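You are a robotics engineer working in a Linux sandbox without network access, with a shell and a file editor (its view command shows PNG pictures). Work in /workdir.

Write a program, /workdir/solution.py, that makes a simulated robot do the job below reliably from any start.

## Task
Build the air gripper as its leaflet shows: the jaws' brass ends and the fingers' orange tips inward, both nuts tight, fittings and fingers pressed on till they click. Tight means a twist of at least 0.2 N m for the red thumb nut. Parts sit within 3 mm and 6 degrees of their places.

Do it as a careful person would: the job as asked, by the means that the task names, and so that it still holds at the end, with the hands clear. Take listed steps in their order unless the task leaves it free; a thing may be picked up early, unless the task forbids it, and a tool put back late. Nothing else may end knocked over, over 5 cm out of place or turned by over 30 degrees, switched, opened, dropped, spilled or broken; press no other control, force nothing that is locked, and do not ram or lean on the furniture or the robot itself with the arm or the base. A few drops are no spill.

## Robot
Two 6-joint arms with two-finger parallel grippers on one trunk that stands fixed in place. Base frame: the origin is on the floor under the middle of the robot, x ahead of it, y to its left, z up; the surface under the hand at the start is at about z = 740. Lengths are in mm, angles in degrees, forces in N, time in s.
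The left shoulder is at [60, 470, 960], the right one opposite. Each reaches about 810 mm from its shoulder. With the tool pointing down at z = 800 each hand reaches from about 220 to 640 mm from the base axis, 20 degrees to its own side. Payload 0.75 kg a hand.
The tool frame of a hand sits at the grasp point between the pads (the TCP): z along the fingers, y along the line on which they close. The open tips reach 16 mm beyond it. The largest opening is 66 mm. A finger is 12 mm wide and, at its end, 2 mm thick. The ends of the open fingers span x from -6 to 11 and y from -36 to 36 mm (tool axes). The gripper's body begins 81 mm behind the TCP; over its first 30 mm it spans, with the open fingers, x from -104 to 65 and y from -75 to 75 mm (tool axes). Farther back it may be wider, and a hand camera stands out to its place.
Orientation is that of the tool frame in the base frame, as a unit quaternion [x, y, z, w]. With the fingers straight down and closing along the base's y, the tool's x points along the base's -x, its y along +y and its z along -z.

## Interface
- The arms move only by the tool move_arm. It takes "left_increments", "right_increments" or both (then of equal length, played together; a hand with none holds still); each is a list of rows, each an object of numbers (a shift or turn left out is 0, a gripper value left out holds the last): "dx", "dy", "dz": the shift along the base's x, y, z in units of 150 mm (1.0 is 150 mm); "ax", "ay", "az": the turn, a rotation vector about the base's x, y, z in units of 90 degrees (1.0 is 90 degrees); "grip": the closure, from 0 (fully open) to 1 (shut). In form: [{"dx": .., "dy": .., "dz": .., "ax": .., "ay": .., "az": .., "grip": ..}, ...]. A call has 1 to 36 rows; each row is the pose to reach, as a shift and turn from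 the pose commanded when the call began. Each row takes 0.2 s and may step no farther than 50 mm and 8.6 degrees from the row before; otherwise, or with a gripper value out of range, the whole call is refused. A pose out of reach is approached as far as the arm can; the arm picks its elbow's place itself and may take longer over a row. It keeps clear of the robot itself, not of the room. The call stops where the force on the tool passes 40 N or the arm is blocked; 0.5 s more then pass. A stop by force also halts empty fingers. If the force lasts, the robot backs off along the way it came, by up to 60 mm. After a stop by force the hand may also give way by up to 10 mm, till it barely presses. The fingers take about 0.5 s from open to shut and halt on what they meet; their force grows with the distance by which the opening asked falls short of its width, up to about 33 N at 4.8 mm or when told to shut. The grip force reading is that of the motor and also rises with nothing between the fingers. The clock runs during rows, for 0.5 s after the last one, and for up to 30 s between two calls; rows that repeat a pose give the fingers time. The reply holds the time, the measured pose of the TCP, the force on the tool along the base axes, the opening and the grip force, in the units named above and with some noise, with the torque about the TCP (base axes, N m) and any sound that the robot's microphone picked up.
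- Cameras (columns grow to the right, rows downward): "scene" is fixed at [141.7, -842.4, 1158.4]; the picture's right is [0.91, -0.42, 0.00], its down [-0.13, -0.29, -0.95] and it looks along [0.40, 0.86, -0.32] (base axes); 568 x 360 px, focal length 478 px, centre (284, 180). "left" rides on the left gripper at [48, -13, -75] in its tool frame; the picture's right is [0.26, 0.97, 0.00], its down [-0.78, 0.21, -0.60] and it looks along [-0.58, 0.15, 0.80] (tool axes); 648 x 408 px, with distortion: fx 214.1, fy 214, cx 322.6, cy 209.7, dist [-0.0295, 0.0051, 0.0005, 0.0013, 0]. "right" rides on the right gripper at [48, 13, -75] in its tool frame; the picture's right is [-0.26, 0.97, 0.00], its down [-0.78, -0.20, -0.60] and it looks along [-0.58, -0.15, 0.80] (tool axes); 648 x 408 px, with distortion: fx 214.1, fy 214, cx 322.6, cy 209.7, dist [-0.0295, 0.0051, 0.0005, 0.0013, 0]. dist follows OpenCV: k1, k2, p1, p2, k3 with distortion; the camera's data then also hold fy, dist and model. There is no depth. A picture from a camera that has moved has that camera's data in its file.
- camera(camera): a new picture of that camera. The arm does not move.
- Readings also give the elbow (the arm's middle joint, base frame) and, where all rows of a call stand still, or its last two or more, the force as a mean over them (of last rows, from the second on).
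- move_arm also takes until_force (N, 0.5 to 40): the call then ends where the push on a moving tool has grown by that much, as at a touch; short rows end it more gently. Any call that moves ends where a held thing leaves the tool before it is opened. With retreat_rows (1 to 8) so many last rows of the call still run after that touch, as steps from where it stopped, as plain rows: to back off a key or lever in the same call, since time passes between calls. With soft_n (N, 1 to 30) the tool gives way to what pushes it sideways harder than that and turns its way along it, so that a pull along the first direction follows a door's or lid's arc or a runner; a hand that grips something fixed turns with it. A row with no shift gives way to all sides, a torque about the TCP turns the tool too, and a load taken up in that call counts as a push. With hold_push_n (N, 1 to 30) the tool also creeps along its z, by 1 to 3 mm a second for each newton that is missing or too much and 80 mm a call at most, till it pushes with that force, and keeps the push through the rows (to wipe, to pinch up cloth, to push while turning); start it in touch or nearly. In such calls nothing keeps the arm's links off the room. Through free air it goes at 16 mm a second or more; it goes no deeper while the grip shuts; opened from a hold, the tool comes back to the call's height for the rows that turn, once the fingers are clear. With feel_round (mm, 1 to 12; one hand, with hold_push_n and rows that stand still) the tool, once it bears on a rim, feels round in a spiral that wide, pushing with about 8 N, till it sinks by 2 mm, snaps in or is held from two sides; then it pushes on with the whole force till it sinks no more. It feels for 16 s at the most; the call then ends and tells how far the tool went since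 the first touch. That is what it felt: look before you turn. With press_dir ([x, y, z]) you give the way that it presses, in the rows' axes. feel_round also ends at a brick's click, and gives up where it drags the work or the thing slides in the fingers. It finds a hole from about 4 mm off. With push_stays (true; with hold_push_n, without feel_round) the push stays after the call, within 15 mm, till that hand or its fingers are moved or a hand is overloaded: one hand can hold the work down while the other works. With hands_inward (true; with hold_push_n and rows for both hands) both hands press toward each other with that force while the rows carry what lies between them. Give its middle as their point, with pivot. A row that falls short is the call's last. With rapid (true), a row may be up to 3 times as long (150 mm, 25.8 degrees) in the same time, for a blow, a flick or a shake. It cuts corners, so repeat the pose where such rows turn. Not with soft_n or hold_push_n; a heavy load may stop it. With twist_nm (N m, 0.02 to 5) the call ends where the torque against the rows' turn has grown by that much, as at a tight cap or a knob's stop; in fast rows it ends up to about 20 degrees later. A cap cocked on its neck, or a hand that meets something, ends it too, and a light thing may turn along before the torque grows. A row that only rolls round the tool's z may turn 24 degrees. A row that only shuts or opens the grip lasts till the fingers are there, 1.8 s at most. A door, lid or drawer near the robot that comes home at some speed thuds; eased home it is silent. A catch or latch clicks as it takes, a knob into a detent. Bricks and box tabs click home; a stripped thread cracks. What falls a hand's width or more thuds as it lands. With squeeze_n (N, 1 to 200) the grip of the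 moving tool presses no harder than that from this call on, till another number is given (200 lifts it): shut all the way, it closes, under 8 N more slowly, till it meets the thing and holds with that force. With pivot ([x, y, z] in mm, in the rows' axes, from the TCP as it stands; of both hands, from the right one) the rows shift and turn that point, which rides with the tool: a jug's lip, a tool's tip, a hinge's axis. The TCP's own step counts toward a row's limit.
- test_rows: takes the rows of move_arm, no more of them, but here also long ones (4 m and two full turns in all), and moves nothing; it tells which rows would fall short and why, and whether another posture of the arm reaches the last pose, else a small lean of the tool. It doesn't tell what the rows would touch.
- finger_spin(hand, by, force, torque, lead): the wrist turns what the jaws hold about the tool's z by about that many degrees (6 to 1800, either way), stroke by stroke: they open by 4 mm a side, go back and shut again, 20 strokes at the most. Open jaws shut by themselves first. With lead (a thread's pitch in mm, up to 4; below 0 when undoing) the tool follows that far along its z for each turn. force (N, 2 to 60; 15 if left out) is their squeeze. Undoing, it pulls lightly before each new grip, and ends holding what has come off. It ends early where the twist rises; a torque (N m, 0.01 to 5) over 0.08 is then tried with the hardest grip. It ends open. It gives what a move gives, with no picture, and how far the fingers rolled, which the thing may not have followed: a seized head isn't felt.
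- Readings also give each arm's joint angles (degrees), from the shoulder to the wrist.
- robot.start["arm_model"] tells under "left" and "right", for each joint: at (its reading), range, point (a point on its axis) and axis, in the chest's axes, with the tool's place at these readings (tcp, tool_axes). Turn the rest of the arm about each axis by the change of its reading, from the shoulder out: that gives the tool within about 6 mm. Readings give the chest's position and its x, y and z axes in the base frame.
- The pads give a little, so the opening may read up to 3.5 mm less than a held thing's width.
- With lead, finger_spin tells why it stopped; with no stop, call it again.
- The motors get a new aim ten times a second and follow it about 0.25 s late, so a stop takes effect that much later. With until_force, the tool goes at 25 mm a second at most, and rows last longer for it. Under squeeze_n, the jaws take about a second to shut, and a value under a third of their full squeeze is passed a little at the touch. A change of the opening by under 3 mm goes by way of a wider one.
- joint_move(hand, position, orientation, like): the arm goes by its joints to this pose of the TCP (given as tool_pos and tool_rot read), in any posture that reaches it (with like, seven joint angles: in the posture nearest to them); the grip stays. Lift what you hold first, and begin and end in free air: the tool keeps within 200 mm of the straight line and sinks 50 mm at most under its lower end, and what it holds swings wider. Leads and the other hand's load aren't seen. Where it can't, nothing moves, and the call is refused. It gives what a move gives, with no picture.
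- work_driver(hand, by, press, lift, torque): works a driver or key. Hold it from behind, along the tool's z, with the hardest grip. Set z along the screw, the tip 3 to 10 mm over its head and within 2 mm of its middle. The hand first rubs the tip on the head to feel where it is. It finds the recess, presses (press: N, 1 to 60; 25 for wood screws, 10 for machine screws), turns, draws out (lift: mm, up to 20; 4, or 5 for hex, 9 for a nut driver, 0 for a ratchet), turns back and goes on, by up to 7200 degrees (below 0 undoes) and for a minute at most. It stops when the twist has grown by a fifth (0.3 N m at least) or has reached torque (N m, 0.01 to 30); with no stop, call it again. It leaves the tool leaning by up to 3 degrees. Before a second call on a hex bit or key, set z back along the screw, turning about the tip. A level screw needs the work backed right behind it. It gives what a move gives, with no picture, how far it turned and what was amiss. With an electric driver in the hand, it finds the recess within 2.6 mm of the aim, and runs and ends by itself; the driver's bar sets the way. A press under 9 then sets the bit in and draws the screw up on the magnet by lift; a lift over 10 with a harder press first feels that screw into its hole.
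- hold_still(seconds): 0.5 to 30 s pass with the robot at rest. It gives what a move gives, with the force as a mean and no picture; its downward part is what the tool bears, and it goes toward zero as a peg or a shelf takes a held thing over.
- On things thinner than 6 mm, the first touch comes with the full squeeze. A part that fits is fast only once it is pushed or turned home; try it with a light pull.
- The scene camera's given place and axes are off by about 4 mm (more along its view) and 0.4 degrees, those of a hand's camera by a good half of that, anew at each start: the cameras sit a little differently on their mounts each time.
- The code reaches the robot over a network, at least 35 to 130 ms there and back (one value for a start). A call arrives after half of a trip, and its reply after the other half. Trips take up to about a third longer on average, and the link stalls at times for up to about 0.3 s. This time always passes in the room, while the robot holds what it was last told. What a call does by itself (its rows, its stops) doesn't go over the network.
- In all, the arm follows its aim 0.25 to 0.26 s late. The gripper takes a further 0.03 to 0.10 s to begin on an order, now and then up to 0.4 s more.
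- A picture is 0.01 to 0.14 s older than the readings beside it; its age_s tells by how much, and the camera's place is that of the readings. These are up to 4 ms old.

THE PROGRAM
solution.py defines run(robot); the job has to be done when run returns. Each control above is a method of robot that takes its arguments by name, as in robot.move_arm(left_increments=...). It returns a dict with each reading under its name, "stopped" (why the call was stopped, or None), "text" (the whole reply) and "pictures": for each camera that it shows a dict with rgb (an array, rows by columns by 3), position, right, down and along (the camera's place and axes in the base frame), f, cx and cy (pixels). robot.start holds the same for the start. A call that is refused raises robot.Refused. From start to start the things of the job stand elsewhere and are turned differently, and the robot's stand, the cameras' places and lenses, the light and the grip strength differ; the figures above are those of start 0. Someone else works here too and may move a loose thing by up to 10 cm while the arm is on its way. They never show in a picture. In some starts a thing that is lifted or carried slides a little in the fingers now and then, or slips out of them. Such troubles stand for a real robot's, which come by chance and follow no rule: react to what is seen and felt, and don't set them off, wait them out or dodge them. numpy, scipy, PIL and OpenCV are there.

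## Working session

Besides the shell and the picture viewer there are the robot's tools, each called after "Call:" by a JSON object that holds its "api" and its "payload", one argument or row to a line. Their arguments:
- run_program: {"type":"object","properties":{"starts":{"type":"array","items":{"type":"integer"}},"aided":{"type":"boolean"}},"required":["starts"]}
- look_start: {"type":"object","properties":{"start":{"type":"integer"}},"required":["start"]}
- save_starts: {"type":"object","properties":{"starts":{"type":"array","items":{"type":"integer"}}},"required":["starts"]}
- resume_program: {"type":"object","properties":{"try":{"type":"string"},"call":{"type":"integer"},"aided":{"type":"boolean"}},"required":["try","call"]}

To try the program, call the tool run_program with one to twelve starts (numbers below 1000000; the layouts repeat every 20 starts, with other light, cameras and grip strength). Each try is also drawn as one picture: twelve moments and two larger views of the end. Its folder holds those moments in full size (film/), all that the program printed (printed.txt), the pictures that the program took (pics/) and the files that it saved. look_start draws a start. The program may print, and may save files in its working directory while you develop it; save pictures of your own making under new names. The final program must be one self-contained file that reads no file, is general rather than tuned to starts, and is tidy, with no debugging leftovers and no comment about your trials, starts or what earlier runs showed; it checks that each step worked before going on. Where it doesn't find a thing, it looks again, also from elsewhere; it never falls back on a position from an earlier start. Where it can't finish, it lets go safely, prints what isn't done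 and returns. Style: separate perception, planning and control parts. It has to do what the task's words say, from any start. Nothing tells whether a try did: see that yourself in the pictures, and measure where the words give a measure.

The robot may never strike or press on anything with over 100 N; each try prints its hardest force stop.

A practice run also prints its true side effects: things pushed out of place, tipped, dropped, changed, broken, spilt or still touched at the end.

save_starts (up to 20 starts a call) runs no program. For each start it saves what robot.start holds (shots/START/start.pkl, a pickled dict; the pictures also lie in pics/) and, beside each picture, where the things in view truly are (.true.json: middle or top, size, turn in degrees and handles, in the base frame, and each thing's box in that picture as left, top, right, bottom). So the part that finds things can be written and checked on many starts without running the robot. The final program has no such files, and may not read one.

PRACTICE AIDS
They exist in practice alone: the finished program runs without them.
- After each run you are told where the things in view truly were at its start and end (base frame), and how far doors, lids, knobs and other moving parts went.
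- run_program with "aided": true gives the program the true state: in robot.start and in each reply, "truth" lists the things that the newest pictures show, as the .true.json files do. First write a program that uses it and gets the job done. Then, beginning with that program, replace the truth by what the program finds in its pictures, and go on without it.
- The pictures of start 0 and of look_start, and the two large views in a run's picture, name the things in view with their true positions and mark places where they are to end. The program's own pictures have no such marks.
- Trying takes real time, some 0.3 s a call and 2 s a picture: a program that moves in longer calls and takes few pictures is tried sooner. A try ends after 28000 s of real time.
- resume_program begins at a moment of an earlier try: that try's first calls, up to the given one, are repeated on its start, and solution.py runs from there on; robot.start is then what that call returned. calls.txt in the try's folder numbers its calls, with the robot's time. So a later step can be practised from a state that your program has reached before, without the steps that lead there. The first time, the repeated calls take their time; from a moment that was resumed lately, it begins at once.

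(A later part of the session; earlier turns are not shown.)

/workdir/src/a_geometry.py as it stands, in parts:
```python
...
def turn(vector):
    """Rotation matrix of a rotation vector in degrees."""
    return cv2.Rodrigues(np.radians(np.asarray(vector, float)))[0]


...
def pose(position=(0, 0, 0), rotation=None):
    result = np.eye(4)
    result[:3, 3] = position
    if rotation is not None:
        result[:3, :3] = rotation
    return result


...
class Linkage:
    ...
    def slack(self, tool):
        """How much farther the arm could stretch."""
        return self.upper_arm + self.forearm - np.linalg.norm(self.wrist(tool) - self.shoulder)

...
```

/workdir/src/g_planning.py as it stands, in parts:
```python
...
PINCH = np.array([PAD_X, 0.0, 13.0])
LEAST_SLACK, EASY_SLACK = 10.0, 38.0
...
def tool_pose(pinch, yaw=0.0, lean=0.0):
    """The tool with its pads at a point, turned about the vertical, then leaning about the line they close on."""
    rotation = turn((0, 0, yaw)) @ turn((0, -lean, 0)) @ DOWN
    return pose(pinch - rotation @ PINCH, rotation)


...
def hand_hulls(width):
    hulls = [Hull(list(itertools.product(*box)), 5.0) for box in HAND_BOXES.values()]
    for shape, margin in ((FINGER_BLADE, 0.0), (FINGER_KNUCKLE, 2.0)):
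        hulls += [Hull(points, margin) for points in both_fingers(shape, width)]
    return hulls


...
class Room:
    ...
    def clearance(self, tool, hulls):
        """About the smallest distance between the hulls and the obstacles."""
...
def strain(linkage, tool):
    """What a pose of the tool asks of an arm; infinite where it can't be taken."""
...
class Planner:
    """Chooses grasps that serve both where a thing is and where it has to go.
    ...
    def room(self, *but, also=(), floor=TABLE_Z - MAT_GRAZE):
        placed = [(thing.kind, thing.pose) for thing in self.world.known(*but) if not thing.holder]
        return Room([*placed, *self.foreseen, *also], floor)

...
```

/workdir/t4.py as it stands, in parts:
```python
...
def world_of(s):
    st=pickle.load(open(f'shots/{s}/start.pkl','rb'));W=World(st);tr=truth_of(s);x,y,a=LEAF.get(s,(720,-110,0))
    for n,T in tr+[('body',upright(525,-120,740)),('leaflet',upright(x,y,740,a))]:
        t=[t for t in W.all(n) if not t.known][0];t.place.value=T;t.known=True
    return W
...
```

Call:
{"api": "run_program", "payload": {
  "starts": [203,204,216,219,221,224,227,229,233,235,236,239]
}}

```text
start 203: the program ran to its end; ended at 677 s after 251 calls; force stops 0; side effects: none; picture: runs/022_start203/film.png
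truly, at the start (base frame, mm): gripper piston middle [476.0, 114.0, 773.0], turned 86.0 degrees; jaw guide middle [378.0, -220.0, 748.0], turned -76.0 degrees; blue cover plate middle [538.0, -309.0, 754.0], turned -72.0 degrees; sliding jaw middle [673.0, -152.0, 755.0], turned 119.0 degrees; yellow sensor middle [361.0, 178.0, 766.0], turned 86.0 degrees; sliding jaw middle [609.0, -236.0, 755.0], turned -76.0 degrees; yellow sensor middle [421.0, 174.0, 766.0], turned 86.0 degrees; gripper finger middle [659.0, -252.0, 766.0], turned -96.0 degrees; air fitting middle [356.0, 123.0, 761.0], turned 86.0 degrees; red thumb nut middle [352.0, 69.0, 769.0], turned 86.0 degrees; gripper finger middle [677.0, -332.0, 766.0], turned 92.0 degrees; air fitting middle [416.0, 119.0, 761.0], turned 86.0 degrees; red thumb nut middle [412.0, 64.0, 769.0], turned 86.0 degrees; kit board middle [416.0, 119.0, 752.0], turned -94.0 degrees; plate rest middle [538.0, -309.0, 746.0], turned -72.0 degrees
truly, at the end (base frame, mm): jaw guide middle [524.0, -120.0, 806.0], turned -90.0 degrees; blue cover plate middle [538.0, -309.0, 754.0], turned -72.0 degrees; sliding jaw middle [636.0, -104.0, 748.0], turned 127.0 degrees; sliding jaw middle [525.0, -100.0, 817.0], turned 90.0 degrees; yellow sensor middle [525.0, -38.0, 788.0], turned 79.0 degrees; gripper finger middle [659.0, -252.0, 766.0], turned -96.0 degrees; red thumb nut middle [353.0, 70.0, 769.0], turned 85.0 degrees; gripper finger middle [677.0, -332.0, 766.0], turned 92.0 degrees; red thumb nut middle [413.0, 65.0, 769.0], turned 85.0 degrees; plate rest middle [538.0, -309.0, 746.0], turned -72.0 degrees; steel shaft middle [480.0, -531.0, 760.0], turned -90.0 degrees; kit board middle [418.0, 120.0, 752.0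], turned -95.0 degrees; steel shaft middle [480.0, -563.0, 760.0], turned -90.0 degrees; steel shaft middle [480.0, -595.0, 760.0], turned -90.0 degrees; shaft cradle middle [480.0, -595.0, 749.0], turned -90.0 degrees; steel shaft middle [480.0, -627.0, 760.0], turned -90.0 degrees
Trying again: stopped in row 9 (right hand): the held thing left the tool; the commanded pose is now the measured one.
Starting over with the jaw: the fingers don't hold the part.
NOT FINISHED no jaw was found within reach

start 204: the program ran to its end; ended at 1054 s after 486 calls; force stops 0; side effects: none; picture: runs/022_start204/film.png
truly, at the start (base frame, mm): gripper piston middle [453.0, 67.0, 773.0], turned 128.0 degrees; jaw guide middle [348.0, -252.0, 748.0], turned -66.0 degrees; blue cover plate middle [543.0, -308.0, 754.0], turned -99.0 degrees; sliding jaw middle [613.0, -234.0, 755.0], turned 91.0 degrees; yellow sensor middle [324.0, 36.0, 766.0], turned 128.0 degrees; sliding jaw middle [619.0, -288.0, 755.0], turned -112.0 degrees; yellow sensor middle [372.0, 73.0, 766.0], turned 128.0 degrees; gripper finger middle [666.0, -157.0, 766.0], turned -105.0 degrees; air fitting middle [358.0, -7.0, 761.0], turned 128.0 degrees; red thumb nut middle [392.0, -50.0, 769.0], turned 128.0 degrees; gripper finger middle [619.0, -392.0, 766.0], turned 117.0 degrees; air fitting middle [406.0, 30.0, 761.0], turned 128.0 degrees; red thumb nut middle [439.0, -13.0, 769.0], turned 128.0 degrees; plate rest middle [543.0, -308.0, 746.0], turned -99.0 degrees; kit board middle [406.0, 30.0, 752.0], turned -52.0 degrees; steel shaft middle [480.0, -531.0, 760.0], turned -90.0 degrees
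truly, at the end (base frame, mm): gripper piston middle [525.0, -120.0, 795.0], turned 76.0 degrees; blue cover plate middle [524.0, -120.0, 816.0], turned -90.0 degrees; yellow sensor middle [525.0, -38.0, 788.0], turned 150.0 degrees; gripper finger middle [524.0, -103.0, 846.0], turned 89.0 degrees; red thumb nut middle [525.0, -174.0, 832.0], turned 74.0 degrees; gripper finger middle [525.0, -139.0, 846.0], turned -91.0 degrees; red thumb nut middle [525.0, -66.0, 832.0], turned 95.0 degrees; plate rest middle [544.0, -308.0, 746.0], turned -99.0 degrees; steel shaft middle [480.0, -531.0, 760.0], turned -90.0 degrees; steel shaft middle [480.0, -563.0, 760.0], turned -90.0 degrees; steel shaft middle [480.0, -595.0, 760.0], turned -90.0 degrees; shaft cradle middle [480.0, -595.0, 749.0], turned -90.0 degrees; kit board middle [407.0, 32.0, 752.0], turned -53.0 degrees; steel shaft middle [480.0, -627.0, 760.0], turned -90.0 degrees; locating dowel middle [592.0, -537.0, 761.0], turned -90.0 degrees; steel shaft middle [480.0, -659.0, 760.0], turned -90.0 degrees

start 216: the program ran to its end; ended at 1101 s after 535 calls; force stops 0; side effects: none; picture: runs/022_start216/film.png
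truly, at the start (base frame, mm): gripper piston middle [572.0, 97.0, 773.0], turned 74.0 degrees; jaw guide middle [416.0, -199.0, 748.0], turned -83.0 degrees; blue cover plate middle [524.0, -306.0, 754.0], turned -100.0 degrees; sliding jaw middle [627.0, -132.0, 755.0], turned 62.0 degrees; yellow sensor middle [473.0, 184.0, 766.0], turned 74.0 degrees; sliding jaw middle [634.0, -337.0, 755.0], turned -60.0 degrees; yellow sensor middle [530.0, 167.0, 766.0], turned 74.0 degrees; gripper finger middle [640.0, -276.0, 766.0], turned -89.0 degrees; air fitting middle [457.0, 131.0, 761.0], turned 74.0 degrees; red thumb nut middle [442.0, 79.0, 769.0], turned 74.0 degrees; gripper finger middle [620.0, -399.0, 766.0], turned 103.0 degrees; air fitting middle [515.0, 114.0, 761.0], turned 74.0 degrees; red thumb nut middle [499.0, 62.0, 769.0], turned 74.0 degrees; kit board middle [515.0, 114.0, 752.0], turned -106.0 degrees; plate rest middle [524.0, -306.0, 746.0], turned -100.0 degrees; gripper leaflet middle [758.0, -14.0, 873.0], turned -89.0 degrees
truly, at the end (base frame, mm): gripper piston middle [525.0, -121.0, 796.0], turned 12.0 degrees; jaw guide middle [525.0, -120.0, 806.0], turned -90.0 degrees; blue cover plate middle [525.0, -120.0, 816.0], turned -90.0 degrees; yellow sensor middle [525.0, -202.0, 788.0], turned 59.0 degrees; sliding jaw middle [524.0, -102.0, 817.0], turned 90.0 degrees; yellow sensor middle [525.0, -38.0, 788.0], turned 59.0 degrees; gripper finger middle [524.0, -139.0, 846.0], turned -91.0 degrees; air fitting middle [482.0, -145.0, 787.0], turned 15.0 degrees; red thumb nut middle [525.0, -174.0, 832.0], turned 19.0 degrees; gripper finger middle [524.0, -105.0, 846.0], turned 90.0 degrees; air fitting middle [482.0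, -95.0, 787.0], turned -1.0 degrees; red thumb nut middle [525.0, -66.0, 832.0], turned 38.0 degrees; plate rest middle [523.0, -306.0, 746.0], turned -100.0 degrees; steel shaft middle [480.0, -531.0, 760.0], turned -90.0 degrees; steel shaft middle [480.0, -563.0, 760.0], turned -90.0 degrees; steel shaft middle [480.0, -595.0, 760.0], turned -90.0 degrees

start 219: the program ran to its end; ended at 1191 s after 589 calls; force stops 0; side effects: none; picture: runs/022_start219/film.png
truly, at the start (base frame, mm): gripper piston middle [488.0, 95.0, 773.0], turned 67.0 degrees; jaw guide middle [317.0, -199.0, 748.0], turned -48.0 degrees; blue cover plate middle [492.0, -370.0, 754.0], turned -88.0 degrees; sliding jaw middle [531.0, -243.0, 755.0], turned 80.0 degrees; yellow sensor middle [399.0, 193.0, 766.0], turned 67.0 degrees; sliding jaw middle [748.0, -267.0, 755.0], turned -102.0 degrees; yellow sensor middle [454.0, 169.0, 766.0], turned 67.0 degrees; gripper finger middle [570.0, -280.0, 766.0], turned -81.0 degrees; air fitting middle [377.0, 143.0, 761.0], turned 67.0 degrees; red thumb nut middle [356.0, 92.0, 769.0], turned 67.0 degrees; gripper finger middle [579.0, -376.0, 766.0], turned 105.0 degrees; air fitting middle [433.0, 119.0, 761.0], turned 67.0 degrees; red thumb nut middle [411.0, 68.0, 769.0], turned 67.0 degrees; kit board middle [433.0, 119.0, 752.0], turned -113.0 degrees; plate rest middle [492.0, -370.0, 746.0], turned -88.0 degrees
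truly, at the end (base frame, mm): gripper piston middle [525.0, -121.0, 795.0], turned 13.0 degrees; jaw guide middle [524.0, -120.0, 806.0], turned -90.0 degrees; blue cover plate middle [525.0, -120.0, 816.0], turned -90.0 degrees; sliding jaw middle [524.0, -101.0, 817.0], turned 90.0 degrees; yellow sensor middle [525.0, -202.0, 788.0], turned 60.0 degrees; gripper finger middle [524.0, -138.0, 846.0], turned -91.0 degrees; air fitting middle [482.0, -145.0, 787.0], turned 1.0 degrees; red thumb nut middle [525.0, -174.0, 832.0], turned -1.0 degrees; gripper finger middle [524.0, -104.0, 846.0], turned 89.0 degrees; air fitting middle [482.0, -95.0, 787.0], turned 0.0 degrees; red thumb nut middle [525.0, -66.0, 832.0], turned 27.0 degrees; plate rest middle [492.0, -370.0, 746.0], turned -88.0 degrees; kit board middle [431.0, 119.0, 752.0], turned -113.0 degrees; steel shaft middle [480.0, -563.0, 760.0], turned -90.0 degrees; steel shaft middle [480.0, -595.0, 760.0], turned -90.0 degrees; shaft cradle middle [480.0, -595.0, 749.0], turned -90.0 degrees
Trying again: the jaw sits badly in the fingers.
Trying again: stopped in row 9 (right hand): the held thing left the tool; the commanded pose is now the measured one.
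Starting over with the finger: the fingers don't hold the part.

start 221: the program ran to its end; ended at 1136 s after 564 calls; force stops 0; side effects: none; picture: runs/022_start221/film.png
truly, at the start (base frame, mm): gripper piston middle [487.0, 112.0, 773.0], turned 88.0 degrees; jaw guide middle [395.0, -315.0, 748.0], turned -56.0 degrees; blue cover plate middle [536.0, -372.0, 754.0], turned -84.0 degrees; sliding jaw middle [624.0, -133.0, 755.0], turned 93.0 degrees; yellow sensor middle [369.0, 171.0, 766.0], turned 88.0 degrees; sliding jaw middle [604.0, -301.0, 755.0], turned -66.0 degrees; yellow sensor middle [429.0, 169.0, 766.0], turned 88.0 degrees; gripper finger middle [677.0, -223.0, 766.0], turned -88.0 degrees; air fitting middle [367.0, 116.0, 761.0], turned 88.0 degrees; red thumb nut middle [365.0, 61.0, 769.0], turned 88.0 degrees; gripper finger middle [743.0, -336.0, 766.0], turned 94.0 degrees; air fitting middle [427.0, 114.0, 761.0], turned 88.0 degrees; red thumb nut middle [425.0, 59.0, 769.0], turned 88.0 degrees; kit board middle [427.0, 114.0, 752.0], turned -92.0 degrees; steel shaft middle [480.0, -659.0, 760.0], turned -90.0 degrees; steel shaft middle [480.0, -627.0, 760.0], turned -90.0 degrees
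truly, at the end (base frame, mm): gripper piston middle [525.0, -120.0, 795.0], turned 51.0 degrees; jaw guide middle [524.0, -120.0, 806.0], turned 90.0 degrees; blue cover plate middle [525.0, -120.0, 816.0], turned -90.0 degrees; sliding jaw middle [525.0, -101.0, 817.0], turned 90.0 degrees; sliding jaw middle [525.0, -141.0, 817.0], turned -90.0 degrees; yellow sensor middle [525.0, -202.0, 788.0], turned 101.0 degrees; gripper finger middle [525.0, -103.0, 846.0], turned 90.0 degrees; air fitting middle [482.0, -95.0, 787.0], turned 59.0 degrees; red thumb nut middle [525.0, -174.0, 832.0], turned 24.0 degrees; gripper finger middle [525.0, -138.0, 846.0], turned -91.0 degrees; air fitting middle [482.0, -145.0, 787.0], turned 29.0 degrees; red thumb nut middle [525.0, -66.0, 832.0], turned 44.0 degrees; plate rest middle [537.0, -372.0, 746.0], turned -84.0 degrees; steel shaft middle [480.0, -531.0, 760.0], turned -90.0 degrees; kit board middle [428.0, 115.0, 752.0], turned -92.0 degrees; steel shaft middle [480.0, -563.0, 760.0], turned -90.0 degrees

start 224: the program ran to its end; ended at 1020 s after 482 calls; force stops 0; side effects: none; picture: runs/022_start224/film.png
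truly, at the start (base frame, mm): gripper piston middle [453.0, 67.0, 773.0], turned 128.0 degrees; jaw guide middle [348.0, -252.0, 748.0], turned -66.0 degrees; blue cover plate middle [543.0, -308.0, 754.0], turned -99.0 degrees; sliding jaw middle [613.0, -234.0, 755.0], turned 91.0 degrees; yellow sensor middle [324.0, 36.0, 766.0], turned 128.0 degrees; sliding jaw middle [619.0, -288.0, 755.0], turned -112.0 degrees; yellow sensor middle [372.0, 73.0, 766.0], turned 128.0 degrees; gripper finger middle [666.0, -157.0, 766.0], turned -105.0 degrees; air fitting middle [358.0, -7.0, 761.0], turned 128.0 degrees; red thumb nut middle [392.0, -50.0, 769.0], turned 128.0 degrees; gripper finger middle [619.0, -392.0, 766.0], turned 117.0 degrees; air fitting middle [406.0, 30.0, 761.0], turned 128.0 degrees; red thumb nut middle [439.0, -13.0, 769.0], turned 128.0 degrees; kit board middle [406.0, 30.0, 752.0], turned -52.0 degrees; plate rest middle [543.0, -308.0, 746.0], turned -99.0 degrees
truly, at the end (base frame, mm): gripper piston middle [525.0, -120.0, 795.0], turned 82.0 degrees; jaw guide middle [524.0, -120.0, 806.0], turned -90.0 degrees; blue cover plate middle [525.0, -120.0, 816.0], turned -90.0 degrees; yellow sensor middle [525.0, -38.0, 788.0], turned 133.0 degrees; gripper finger middle [524.0, -137.0, 846.0], turned -91.0 degrees; air fitting middle [482.0, -95.0, 787.0], turned 90.0 degrees; red thumb nut middle [525.0, -174.0, 832.0], turned 74.0 degrees; gripper finger middle [525.0, -104.0, 846.0], turned 90.0 degrees; air fitting middle [482.0, -145.0, 787.0], turned 92.0 degrees; red thumb nut middle [525.0, -66.0, 832.0], turned 90.0 degrees; plate rest middle [543.0, -307.0, 746.0], turned -99.0 degrees; steel shaft middle [480.0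, -531.0, 760.0], turned -90.0 degrees; steel shaft middle [480.0, -563.0, 760.0], turned -90.0 degrees; steel shaft middle [480.0, -595.0, 760.0], turned -90.0 degrees; shaft cradle middle [480.0, -595.0, 749.0], turned -90.0 degrees; kit board middle [404.0, 30.0, 752.0], turned -52.0 degrees

start 227: the program ran to its end; ended at 1145 s after 544 calls; force stops 0; side effects: none; picture: runs/022_start227/film.png
truly, at the start (base frame, mm): gripper piston middle [507.0, 142.0, 773.0], turned 111.0 degrees; jaw guide middle [383.0, -272.0, 748.0], turned -85.0 degrees; blue cover plate middle [508.0, -316.0, 754.0], turned -65.0 degrees; sliding jaw middle [619.0, -197.0, 755.0], turned 82.0 degrees; yellow sensor middle [375.0, 150.0, 766.0], turned 111.0 degrees; sliding jaw middle [657.0, -204.0, 755.0], turned -121.0 degrees; yellow sensor middle [431.0, 172.0, 766.0], turned 111.0 degrees; gripper finger middle [654.0, -150.0, 766.0], turned -77.0 degrees; air fitting middle [394.0, 99.0, 761.0], turned 111.0 degrees; red thumb nut middle [414.0, 48.0, 769.0], turned 111.0 degrees; gripper finger middle [683.0, -259.0, 766.0], turned 84.0 degrees; air fitting middle [450.0, 120.0, 761.0], turned 111.0 degrees; red thumb nut middle [470.0, 69.0, 769.0], turned 111.0 degrees; steel shaft middle [480.0, -659.0, 760.0], turned -90.0 degrees; steel shaft middle [480.0, -627.0, 760.0], turned -90.0 degrees; steel shaft middle [480.0, -595.0, 760.0], turned -90.0 degrees
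truly, at the end (base frame, mm): gripper piston middle [525.0, -120.0, 795.0], turned 58.0 degrees; jaw guide middle [525.0, -120.0, 806.0], turned -90.0 degrees; blue cover plate middle [525.0, -120.0, 816.0], turned 90.0 degrees; sliding jaw middle [525.0, -101.0, 817.0], turned 90.0 degrees; yellow sensor middle [525.0, -38.0, 788.0], turned 106.0 degrees; gripper finger middle [525.0, -104.0, 846.0], turned 90.0 degrees; air fitting middle [482.0, -95.0, 787.0], turned 75.0 degrees; red thumb nut middle [525.0, -174.0, 832.0], turned 11.0 degrees; gripper finger middle [525.0, -139.0, 846.0], turned -90.0 degrees; air fitting middle [482.0, -145.0, 787.0], turned 45.0 degrees; red thumb nut middle [525.0, -66.0, 832.0], turned 66.0 degrees; plate rest middle [508.0, -316.0, 746.0], turned -65.0 degrees; steel shaft middle [480.0, -531.0, 760.0], turned -90.0 degrees; kit board middle [449.0, 119.0, 752.0], turned -69.0 degrees; steel shaft middle [480.0, -563.0, 760.0], turned -90.0 degrees; steel shaft middle [480.0, -595.0, 760.0], turned -90.0 degrees

start 229: the program ran to its end; ended at 558 s after 224 calls; force stops 0; side effects: none; picture: runs/022_start229/film.png
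truly, at the start (base frame, mm): gripper piston middle [569.0, 101.0, 773.0], turned 83.0 degrees; jaw guide middle [367.0, -245.0, 748.0], turned -75.0 degrees; blue cover plate middle [508.0, -365.0, 754.0], turned -78.0 degrees; sliding jaw middle [683.0, -170.0, 755.0], turned 106.0 degrees; yellow sensor middle [457.0, 171.0, 766.0], turned 83.0 degrees; sliding jaw middle [590.0, -339.0, 755.0], turned -80.0 degrees; yellow sensor middle [516.0, 163.0, 766.0], turned 83.0 degrees; gripper finger middle [619.0, -131.0, 766.0], turned -79.0 degrees; air fitting middle [450.0, 116.0, 761.0], turned 83.0 degrees; red thumb nut middle [443.0, 62.0, 769.0], turned 83.0 degrees; gripper finger middle [571.0, -268.0, 766.0], turned 95.0 degrees; air fitting middle [509.0, 109.0, 761.0], turned 83.0 degrees; red thumb nut middle [503.0, 54.0, 769.0], turned 83.0 degrees; plate rest middle [508.0, -365.0, 746.0], turned -78.0 degrees; kit board middle [509.0, 109.0, 752.0], turned -97.0 degrees; steel shaft middle [480.0, -531.0, 760.0], turned -90.0 degrees
truly, at the end (base frame, mm): gripper piston middle [391.0, -380.0, 750.0], turned 142.0 degrees; jaw guide middle [367.0, -245.0, 748.0], turned -75.0 degrees; blue cover plate middle [508.0, -365.0, 754.0], turned -78.0 degrees; sliding jaw middle [683.0, -170.0, 755.0], turned 106.0 degrees; yellow sensor middle [525.0, -38.0, 788.0], turned 75.0 degrees; sliding jaw middle [590.0, -339.0, 755.0], turned -80.0 degrees; yellow sensor middle [525.0, -202.0, 788.0], turned 76.0 degrees; gripper finger middle [444.0, -248.0, 766.0], turned -59.0 degrees; air fitting middle [482.0, -145.0, 787.0], turned 16.0 degrees; red thumb nut middle [443.0, 61.0, 769.0], turned 83.0 degrees; gripper finger middle [571.0, -268.0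, 766.0], turned 95.0 degrees; air fitting middle [482.0, -95.0, 787.0], turned 15.0 degrees; red thumb nut middle [502.0, 54.0, 769.0], turned 83.0 degrees; plate rest middle [508.0, -365.0, 746.0], turned -78.0 degrees; steel shaft middle [480.0, -595.0, 760.0], turned -90.0 degrees; shaft cradle middle [480.0, -595.0, 749.0], turned -90.0 degrees
Trying again: stopped in row 9 (left hand): the held thing left the tool; the commanded pose is now the measured one.
Starting over with the piston: the fingers don't hold the part.
Starting over with the piston: the piston isn't where it was.
Starting over with the piston: the piston isn't where it was.
NOT FINISHED no piston was found within reach

start 233: the program ran to its end; ended at 1093 s after 561 calls; force stops 0; side effects: none; picture: runs/022_start233/film.png
truly, at the start (base frame, mm): gripper piston middle [491.0, 94.0, 773.0], turned 105.0 degrees; jaw guide middle [387.0, -245.0, 748.0], turned -103.0 degrees; blue cover plate middle [535.0, -352.0, 754.0], turned -92.0 degrees; sliding jaw middle [609.0, -263.0, 755.0], turned 86.0 degrees; yellow sensor middle [361.0, 117.0, 766.0], turned 105.0 degrees; sliding jaw middle [620.0, -367.0, 755.0], turned -99.0 degrees; yellow sensor middle [419.0, 133.0, 766.0], turned 105.0 degrees; gripper finger middle [630.0, -187.0, 766.0], turned -93.0 degrees; air fitting middle [375.0, 64.0, 761.0], turned 105.0 degrees; red thumb nut middle [389.0, 11.0, 769.0], turned 105.0 degrees; gripper finger middle [650.0, -257.0, 766.0], turned 117.0 degrees; air fitting middle [433.0, 79.0, 761.0], turned 105.0 degrees; red thumb nut middle [447.0, 26.0, 769.0], turned 105.0 degrees; steel shaft middle [480.0, -659.0, 760.0], turned -90.0 degrees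; steel shaft middle [480.0, -627.0, 760.0], turned -90.0 degrees; steel shaft middle [480.0, -595.0, 760.0], turned -90.0 degrees
truly, at the end (base frame, mm): gripper piston middle [525.0, -120.0, 795.0], turned 60.0 degrees; jaw guide middle [525.0, -121.0, 806.0], turned -90.0 degrees; blue cover plate middle [525.0, -120.0, 816.0], turned -90.0 degrees; yellow sensor middle [525.0, -38.0, 788.0], turned 134.0 degrees; sliding jaw middle [524.0, -140.0, 817.0], turned -90.0 degrees; red thumb nut middle [525.0, -174.0, 832.0], turned 42.0 degrees; red thumb nut middle [525.0, -66.0, 832.0], turned 89.0 degrees; plate rest middle [535.0, -352.0, 746.0], turned -92.0 degrees; steel shaft middle [480.0, -531.0, 760.0], turned -90.0 degrees; steel shaft middle [480.0, -563.0, 760.0], turned -90.0 degrees; kit board middle [432.0, 77.0, 752.0], turned -75.0 degrees; steel shaft middle [480.0, -595.0, 760.0], turned -90.0 degrees; shaft cradle middle [480.0, -595.0, 749.0], turned -90.0 degrees; steel shaft middle [480.0, -627.0, 760.0], turned -90.0 degrees; locating dowel middle [592.0, -537.0, 761.0], turned -90.0 degrees; steel shaft middle [480.0, -659.0, 760.0], turned -90.0 degrees

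start 235: the program ran to its end; ended at 1027 s after 535 calls; force stops 0; side effects: none; picture: runs/022_start235/film.png
truly, at the start (base frame, mm): gripper piston middle [485.0, 120.0, 773.0], turned 92.0 degrees; jaw guide middle [424.0, -345.0, 748.0], turned -84.0 degrees; blue cover plate middle [526.0, -351.0, 754.0], turned -93.0 degrees; sliding jaw middle [609.0, -257.0, 755.0], turned 133.0 degrees; yellow sensor middle [363.0, 171.0, 766.0], turned 92.0 degrees; sliding jaw middle [634.0, -372.0, 755.0], turned -51.0 degrees; yellow sensor middle [423.0, 173.0, 766.0], turned 92.0 degrees; gripper finger middle [628.0, -175.0, 766.0], turned -91.0 degrees; air fitting middle [365.0, 116.0, 761.0], turned 92.0 degrees; red thumb nut middle [366.0, 61.0, 769.0], turned 92.0 degrees; gripper finger middle [586.0, -413.0, 766.0], turned 85.0 degrees; air fitting middle [425.0, 118.0, 761.0], turned 92.0 degrees; red thumb nut middle [426.0, 63.0, 769.0], turned 92.0 degrees; kit board middle [425.0, 118.0, 752.0], turned -88.0 degrees; plate rest middle [526.0, -351.0, 746.0], turned -93.0 degrees
truly, at the end (base frame, mm): gripper piston middle [525.0, -120.0, 796.0], turned 40.0 degrees; jaw guide middle [526.0, -120.0, 806.0], turned -90.0 degrees; blue cover plate middle [525.0, -120.0, 816.0], turned -90.0 degrees; yellow sensor middle [525.0, -38.0, 788.0], turned 90.0 degrees; sliding jaw middle [525.0, -142.0, 817.0], turned -90.0 degrees; yellow sensor middle [525.0, -202.0, 788.0], turned 90.0 degrees; gripper finger middle [525.0, -139.0, 846.0], turned -90.0 degrees; air fitting middle [482.0, -95.0, 787.0], turned 60.0 degrees; red thumb nut middle [525.0, -174.0, 832.0], turned 25.0 degrees; gripper finger middle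 [526.0, -104.0, 846.0], turned 91.0 degrees; air fitting middle [482.0, -145.0, 787.0], turned 29.0 degrees; red thumb nut middle [525.0, -66.0, 832.0], turned 43.0 degrees; plate rest middle [525.0, -351.0, 746.0], turned -93.0 degrees; steel shaft middle [480.0, -531.0, 760.0], turned -90.0 degrees; kit board middle [426.0, 117.0, 752.0], turned -88.0 degrees; steel shaft middle [480.0, -563.0, 760.0], turned -90.0 degrees

start 236: the program ran to its end; ended at 1119 s after 554 calls; force stops 0; side effects: none; picture: runs/022_start236/film.png
truly, at the start (base frame, mm): gripper piston middle [572.0, 98.0, 773.0], turned 74.0 degrees; jaw guide middle [416.0, -199.0, 748.0], turned -83.0 degrees; blue cover plate middle [524.0, -306.0, 754.0], turned -100.0 degrees; sliding jaw middle [627.0, -131.0, 755.0], turned 62.0 degrees; yellow sensor middle [473.0, 184.0, 766.0], turned 74.0 degrees; sliding jaw middle [634.0, -337.0, 755.0], turned -60.0 degrees; yellow sensor middle [530.0, 167.0, 766.0], turned 74.0 degrees; gripper finger middle [640.0, -275.0, 766.0], turned -89.0 degrees; air fitting middle [457.0, 131.0, 761.0], turned 74.0 degrees; red thumb nut middle [442.0, 79.0, 769.0], turned 74.0 degrees; gripper finger middle [621.0, -399.0, 766.0], turned 103.0 degrees; air fitting middle [515.0, 115.0, 761.0], turned 74.0 degrees; red thumb nut middle [499.0, 62.0, 769.0], turned 74.0 degrees; kit board middle [515.0, 115.0, 752.0], turned -106.0 degrees; plate rest middle [524.0, -306.0, 746.0], turned -100.0 degrees
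truly, at the end (base frame, mm): jaw guide middle [525.0, -120.0, 806.0], turned -90.0 degrees; blue cover plate middle [525.0, -120.0, 816.0], turned -90.0 degrees; yellow sensor middle [525.0, -202.0, 788.0], turned 59.0 degrees; air fitting middle [482.0, -95.0, 787.0], turned 15.0 degrees; red thumb nut middle [525.0, -174.0, 832.0], turned 7.0 degrees; gripper finger middle [525.0, -103.0, 846.0], turned 89.0 degrees; air fitting middle [482.0, -145.0, 787.0], turned 1.0 degrees; red thumb nut middle [525.0, -66.0, 832.0], turned 7.0 degrees; plate rest middle [523.0, -305.0, 746.0], turned -100.0 degrees; steel shaft middle [480.0, -531.0, 760.0], turned -90.0 degrees; steel shaft middle [480.0, -563.0, 760.0], turned -90.0 degrees; steel shaft middle [480.0, -595.0, 760.0], turned -90.0 degrees; shaft cradle middle [480.0, -595.0, 749.0], turned -90.0 degrees; kit board middle [512.0, 114.0, 752.0], turned -106.0 degrees; steel shaft middle [480.0, -627.0, 760.0], turned -90.0 degrees; locating dowel middle [592.0, -537.0, 761.0], turned -90.0 degrees

start 239: the program ran to its end; ended at 1149 s after 547 calls; force stops 0; side effects: none; picture: runs/022_start239/film.png
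truly, at the start (base frame, mm): gripper piston middle [488.0, 95.0, 773.0], turned 67.0 degrees; jaw guide middle [317.0, -199.0, 748.0], turned -48.0 degrees; blue cover plate middle [492.0, -370.0, 754.0], turned -88.0 degrees; sliding jaw middle [531.0, -243.0, 755.0], turned 80.0 degrees; yellow sensor middle [399.0, 193.0, 766.0], turned 67.0 degrees; sliding jaw middle [748.0, -267.0, 755.0], turned -102.0 degrees; yellow sensor middle [454.0, 169.0, 766.0], turned 67.0 degrees; gripper finger middle [570.0, -280.0, 766.0], turned -81.0 degrees; air fitting middle [377.0, 143.0, 761.0], turned 67.0 degrees; red thumb nut middle [356.0, 92.0, 769.0], turned 67.0 degrees; gripper finger middle [579.0, -376.0, 766.0], turned 105.0 degrees; air fitting middle [433.0, 119.0, 761.0], turned 67.0 degrees; red thumb nut middle [411.0, 68.0, 769.0], turned 67.0 degrees; kit board middle [433.0, 119.0, 752.0], turned -113.0 degrees
truly, at the end (base frame, mm): gripper piston middle [525.0, -121.0, 795.0], turned 13.0 degrees; jaw guide middle [525.0, -120.0, 806.0], turned -90.0 degrees; blue cover plate middle [525.0, -120.0, 816.0], turned -90.0 degrees; sliding jaw middle [525.0, -101.0, 817.0], turned 89.0 degrees; yellow sensor middle [525.0, -38.0, 788.0], turned 60.0 degrees; yellow sensor middle [525.0, -202.0, 788.0], turned 60.0 degrees; gripper finger middle [525.0, -138.0, 846.0], turned -90.0 degrees; air fitting middle [482.0, -145.0, 787.0], turned 12.0 degrees; red thumb nut middle [525.0, -174.0, 832.0], turned -3.0 degrees; gripper finger middle [525.0, -103.0, 846.0], turned 89.0 degrees; air fitting middle [482.0, -95.0, 787.0], turned 0.0 degrees; red thumb nut middle [525.0, -66.0, 832.0], turned 33.0 degrees; plate rest middle [492.0, -370.0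, 746.0], turned -88.0 degrees; steel shaft middle [480.0, -531.0, 760.0], turned -90.0 degrees; kit board middle [431.0, 120.0, 752.0], turned -113.0 degrees; steel shaft middle [480.0, -563.0, 760.0], turned -90.0 degrees
Trying again: the finger catches on its way in.
```

```bash
cd /workdir; awk '/PLAN piston/{f=1} f' runs/022_start229/notes.txt | cut -c1-170; tail -32 runs/022_start233/notes.txt | cut -c1-140
```

```text
[151 273s] PLAN piston left lean 15  yaw 142 (array([330., -50.]), 0) 22
[154 282s]    look left nut 0.52; nut MISS
[154 282s]    sight piston 0.47 
[155 284s] lined up [ 0.2 -0.9  0.5 -0.3 -0.  -0. ]
[156 286s] at take, off [ 1.7 -0.3  1.8 -0.1 -0.1  0.5]
[157 287s] closed 10.7 24.2 [ 1.6 -0.2  2.  -0.  -0.1  0.4]
[159 291s]    !! move_arm stopped in row 9 (left hand): the held thing left the tool; the commanded pose is now the measured one
[159 291s] SETBACK in deliver stopped in row 9 (left hand): the held thing left the tool; the commanded pose is now the measured one
[159 291s] SETBACK the fingers don't hold the part
[159 291s] LOST piston [462.4  32.8 823.1]
[163 298s]    look left nut 0.62; nut 0.66
[163 298s] FOUND piston True 0.55 [558.1 146.4 771.9] 2 113
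[163 298s] PLAN piston left lean 85  yaw 3 (array([321.3, -65. ]), 90) 45
[166 316s]    look left nut MISS; nut MISS
[166 316s]    sight piston 0.45 
[167 319s] lined up [-1.   2.2 -2.1 -0.   0.3  0. ]
[168 321s] at take, off [ 2.  -1.7  2.8 -0.1  0.  -0.1]
[169 322s] at take, off [-0.2  0.9  0.1  0.2 -0.2  0.1]
[170 323s] closed 10.8 24.3 [-0.4  0.8  0.4  0.3 -0.3  0.1]
[174 335s]    look left piston MISS; nut MISS
[174 335s]    sight piston(held) 0.35 
[174 335s] in hand [1.1 0.1 0.6 0.  0.2 0.1]
[175 337s] down, off [-2.3  0.8 -1.   0.1  0.4  0.1] [  9.1 -16.5  -2.9]
[177 340s] PLAN piston left lean -45  yaw 61 (array([330., -50.]), 0) 73
[180 350s]    look left nut MISS; fitting 0.55
[180 350s]    sight piston MISS 
[180 350s] LOST piston [323.3 -62.6 753. ]
[180 350s] FOUND piston True 0.43 [325.3 -63.2 756.3] -101 110
[180 350s] SETBACK the piston isn't where it was
[182 358s] PLAN piston right lean 90  yaw -103 (array([ 381.3, -365. ]), 90) 25
[185 398s]    look right fitting 0.61; nut MISS
[185 398s]    sight piston 0.52 
[186 400s] lined up [-2.  -0.2  0.1 -0.3 -0.1  0.2]
[187 402s] at take, off [-0.7 -0.7 -1.1  0.   0.2 -0.4]
[188 403s] closed 10.8 23.7 [-0.3 -0.  -0.1  0.1  0.1 -0.4]
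[191 412s]    look right piston MISS; rest MISS
[191 412s]    sight piston(held) 0.40 
[191 412s] in hand [ 0.7 -0.1  1.   0.  -0.6 -0.4]
[192 415s] down, off [-0.6  0.3  0.4 -0.   0.2 -0.6] [0.1 0.1 9.8]
[194 419s] PLAN piston right lean -40  yaw -60 (array([ 390., -380.]), 0) 75
[197 430s]    look right rest MISS; cover 0.38
[197 430s]    sight piston MISS 
[197 430s] LOST piston [ 377.3 -362.5  753. ]
[197 430s] FOUND piston True 0.43 [ 381.  -365.2  756.7] 109 110
[197 430s] SETBACK the piston isn't where it was
[199 437s] LOST piston [ 381.  -365.2  756.7]
[201 473s]    look right guide 0.61; finger MISS
[201 473s] FOUND piston True 0.49 [ 381.5 -364.6  756.1] 109 111
[201 473s] LOST piston [ 381.5 -364.6  756.1]
[204 508s]    look left nut 0.65; nut 0.64
[206 512s]    look left nut 0.59; nut 0.65
[208 515s]    look left nut 0.58; nut 0.62
[211 522s]    look right fitting 0.64; fitting 0.63
[213 526s]    look right finger 0.70; guide 0.66
[215 531s]    look right finger 0.61; sensor 0.75
[217 536s]    look right sensor 0.80; finger 0.60
[219 542s]    look right jaw 0.52; finger 0.57
[221 548s]    look right finger 0.62; sensor 0.77
[223 553s]    look right guide 0.74; finger 0.58
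[223 553s] NOT FINISHED Unfinished('no piston was found within reach')
[224 558s] END real 1455 cpu 495
[534 1040s] at take, off [ 0.7  0.2  2.9  0.1 -0.1 -0. ]
[535 1042s] closed 29.7 22.0 [ 0.4 -0.3  2.8 -0.2 -0.1 -0. ]
[538 1047s]    look right finger MISS; fitting MISS
[538 1047s]    sight finger(held) 0.62 
[538 1047s] in hand [-1.2  0.4 -2.6 -0.3  0.   0. ]
[539 1051s] down, off [-0.8  0.7 -0.2 -0.2  0.4  0. ] [-2.7 -1.7 12.3]
[541 1053s] PLAN finger right lean 4  yaw 120 seat 14
[543 1058s]    look right fitting MISS; sensor 0.65
[543 1058s]    sight finger 0.47 
[544 1061s] lined up [ 0.8  0.3  1.  -0.1 -0.4 -0.1]
[545 1062s] at take, off [-0.4  1.  -1.4  0.2  0.1  0.1]
[546 1064s] closed 18.1 22.2 [-0.4  1.1 -1.1  0.1  0.1 -0.1]
[548 1065s]    look right finger MISS; fitting MISS
[548 1065s]    sight finger(held) 0.42 
[548 1065s] in hand [ 0.8  0.   0.8  0.2 -0.   0. ]
[550 1074s]    look right finger MISS; finger 0.61
[550 1074s]    sight finger(held) 0.56 
[550 1074s] in hand [ 0.7 -0.   1.   0.1  0.3  0.2]
[551 1077s] lined up [-2.3  1.2 -3.2 -0.   0.2 -0.2]
[552 1077s]    look right finger MISS; finger 0.64
[552 1077s]    sight finger(held) 0.52 
[552 1077s] in hand [ 0.8 -0.1  1.   0.1  0.5  0.2]
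[553 1079s] lined up [ 1.3 -0.3 -0.5  0.1  0.1 -0. ]
[554 1081s] sunk to 8.0 [ 1.4 -0.2  1.4  0.  -0.2 -0.1] [1.9 1.5 2.9]
[555 1082s]    !! move_arm  heard: snap
[555 1082s] sunk to 2.5 [ 1.2  0.2  2.4 -0.1 -0.1  0. ] [6.6 4.  4.1]
[556 1083s] sunk to -3.0 [ 0.7 -0.3 -2.7 -0.3  0.1  0.1] [ 9.4  6.8 12. ]
[557 1084s] eased, off [ 0.7 -0.2  0.3 -0.6  0.2  0.3] [11.2  7.4 10.1]
[560 1087s]    look right finger 0.54; nut 0.46
[560 1087s] rise finger 0.51 [-0.2  0.3  0.3 -0.3 -0.   0.1]
[560 1087s] SEATED finger 0.3
[561 1093s] END real 1815 cpu 168
```

View /workdir/runs/022_start233/film.png

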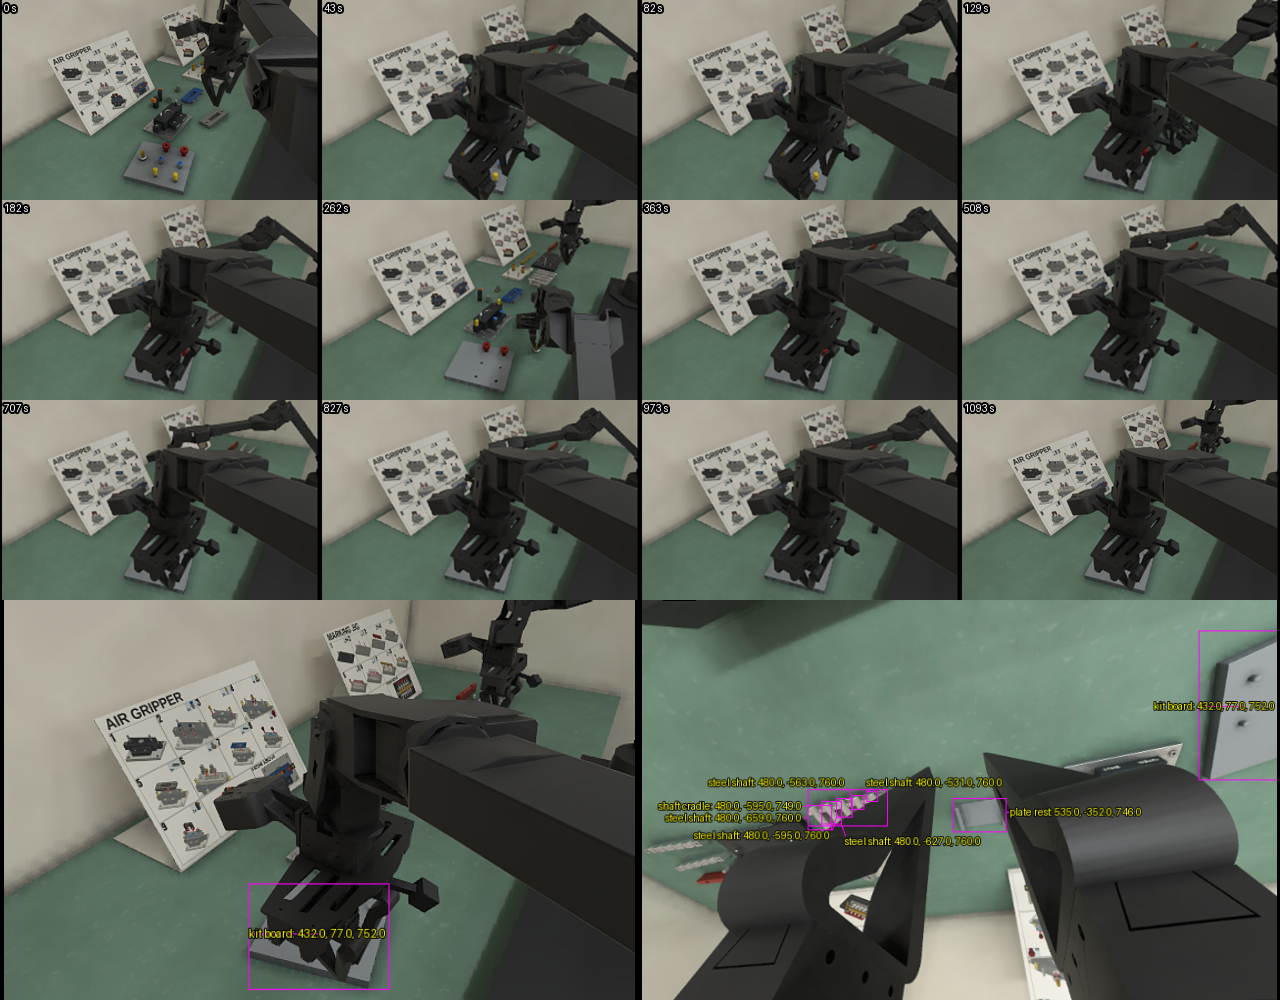

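```bash
cd /workdir && sed -n 85,90p src/a_geometry.py; cat > t39.py <<'E'
from dev import *
from t4 import world_of
W=world_of(3)
for t in W.things:
    if t.kind.name not in('body','leaflet'): t.known=False
P=Planner(W);room=P.room();L=W.hands['right'].linkage
def feas(x,y,z,opening,rolls):
    n=0
    for yaw in range(-180,180,10):
        for lean in range(-50,51,5):
            for roll in rolls:
                tool=tool_pose(np.array([x,y,z],float),yaw,lean)@pose(PINCH)@pose((0,0,0),turn((roll,0,0)))@pose(-PINCH)
                if L.slack(tool)<LEAST_SLACK or not np.isfinite(strain(L,tool)): continue
                if room.clearance(tool,hand_hulls(opening))>1.5:
                    n+=1
                    if n>8: return 9
    return n
mode=sys.argv[1]
print('   y\\x',*range(600,700,10))
for y in range(-60,-200,-20):
    print('%5d '%y,*['%3d'%(feas(x,y,748,46,[0]) if mode=='p' else feas(x,y,747,0,[-30,-20,-10,0,10,20,30])) for x in range(600,700,10)],flush=True)
E
(python3 t39.py p > /tmp/a.txt & python3 t39.py c > /tmp/b.txt; wait); cat /tmp/a.txt /tmp/b.txt
```

```text
def lies(frame):
    """Whether a thing at this pose has fallen over."""
    return tilt_of(frame) > 30


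def spun(angle):
   y\x 600 610 620 630 640 650 660 670 680 690
  -60    0   0   0   0   0   0   0   0   0   0
  -80    0   0   0   0   0   0   0   0   0   0
 -100    0   0   1   2   1   0   0   2   3   1
 -120    3   3   4   6   6   4   3   7   8   4
 -140    2   1   9   9   9   9   9   9   9   9
 -160    3   3   9   9   9   9   9   9   9   9
 -180    5   5   9   9   9   9   9   9   9   9
   y\x 600 610 620 630 640 650 660 670 680 690
  -60    1   0   0   0   0   0   0   0   0   0
  -80    5   3   0   0   0   0   0   2   0   0
 -100    9   9   9   2   2   2   8   9   9   4
 -120    9   9   9   9   9   9   9   9   9   9
 -140    9   9   9   9   9   9   9   9   9   9
 -160    9   9   9   9   9   9   9   9   9   9
 -180    9   9   9   9   9   9   9   9   9   9
```

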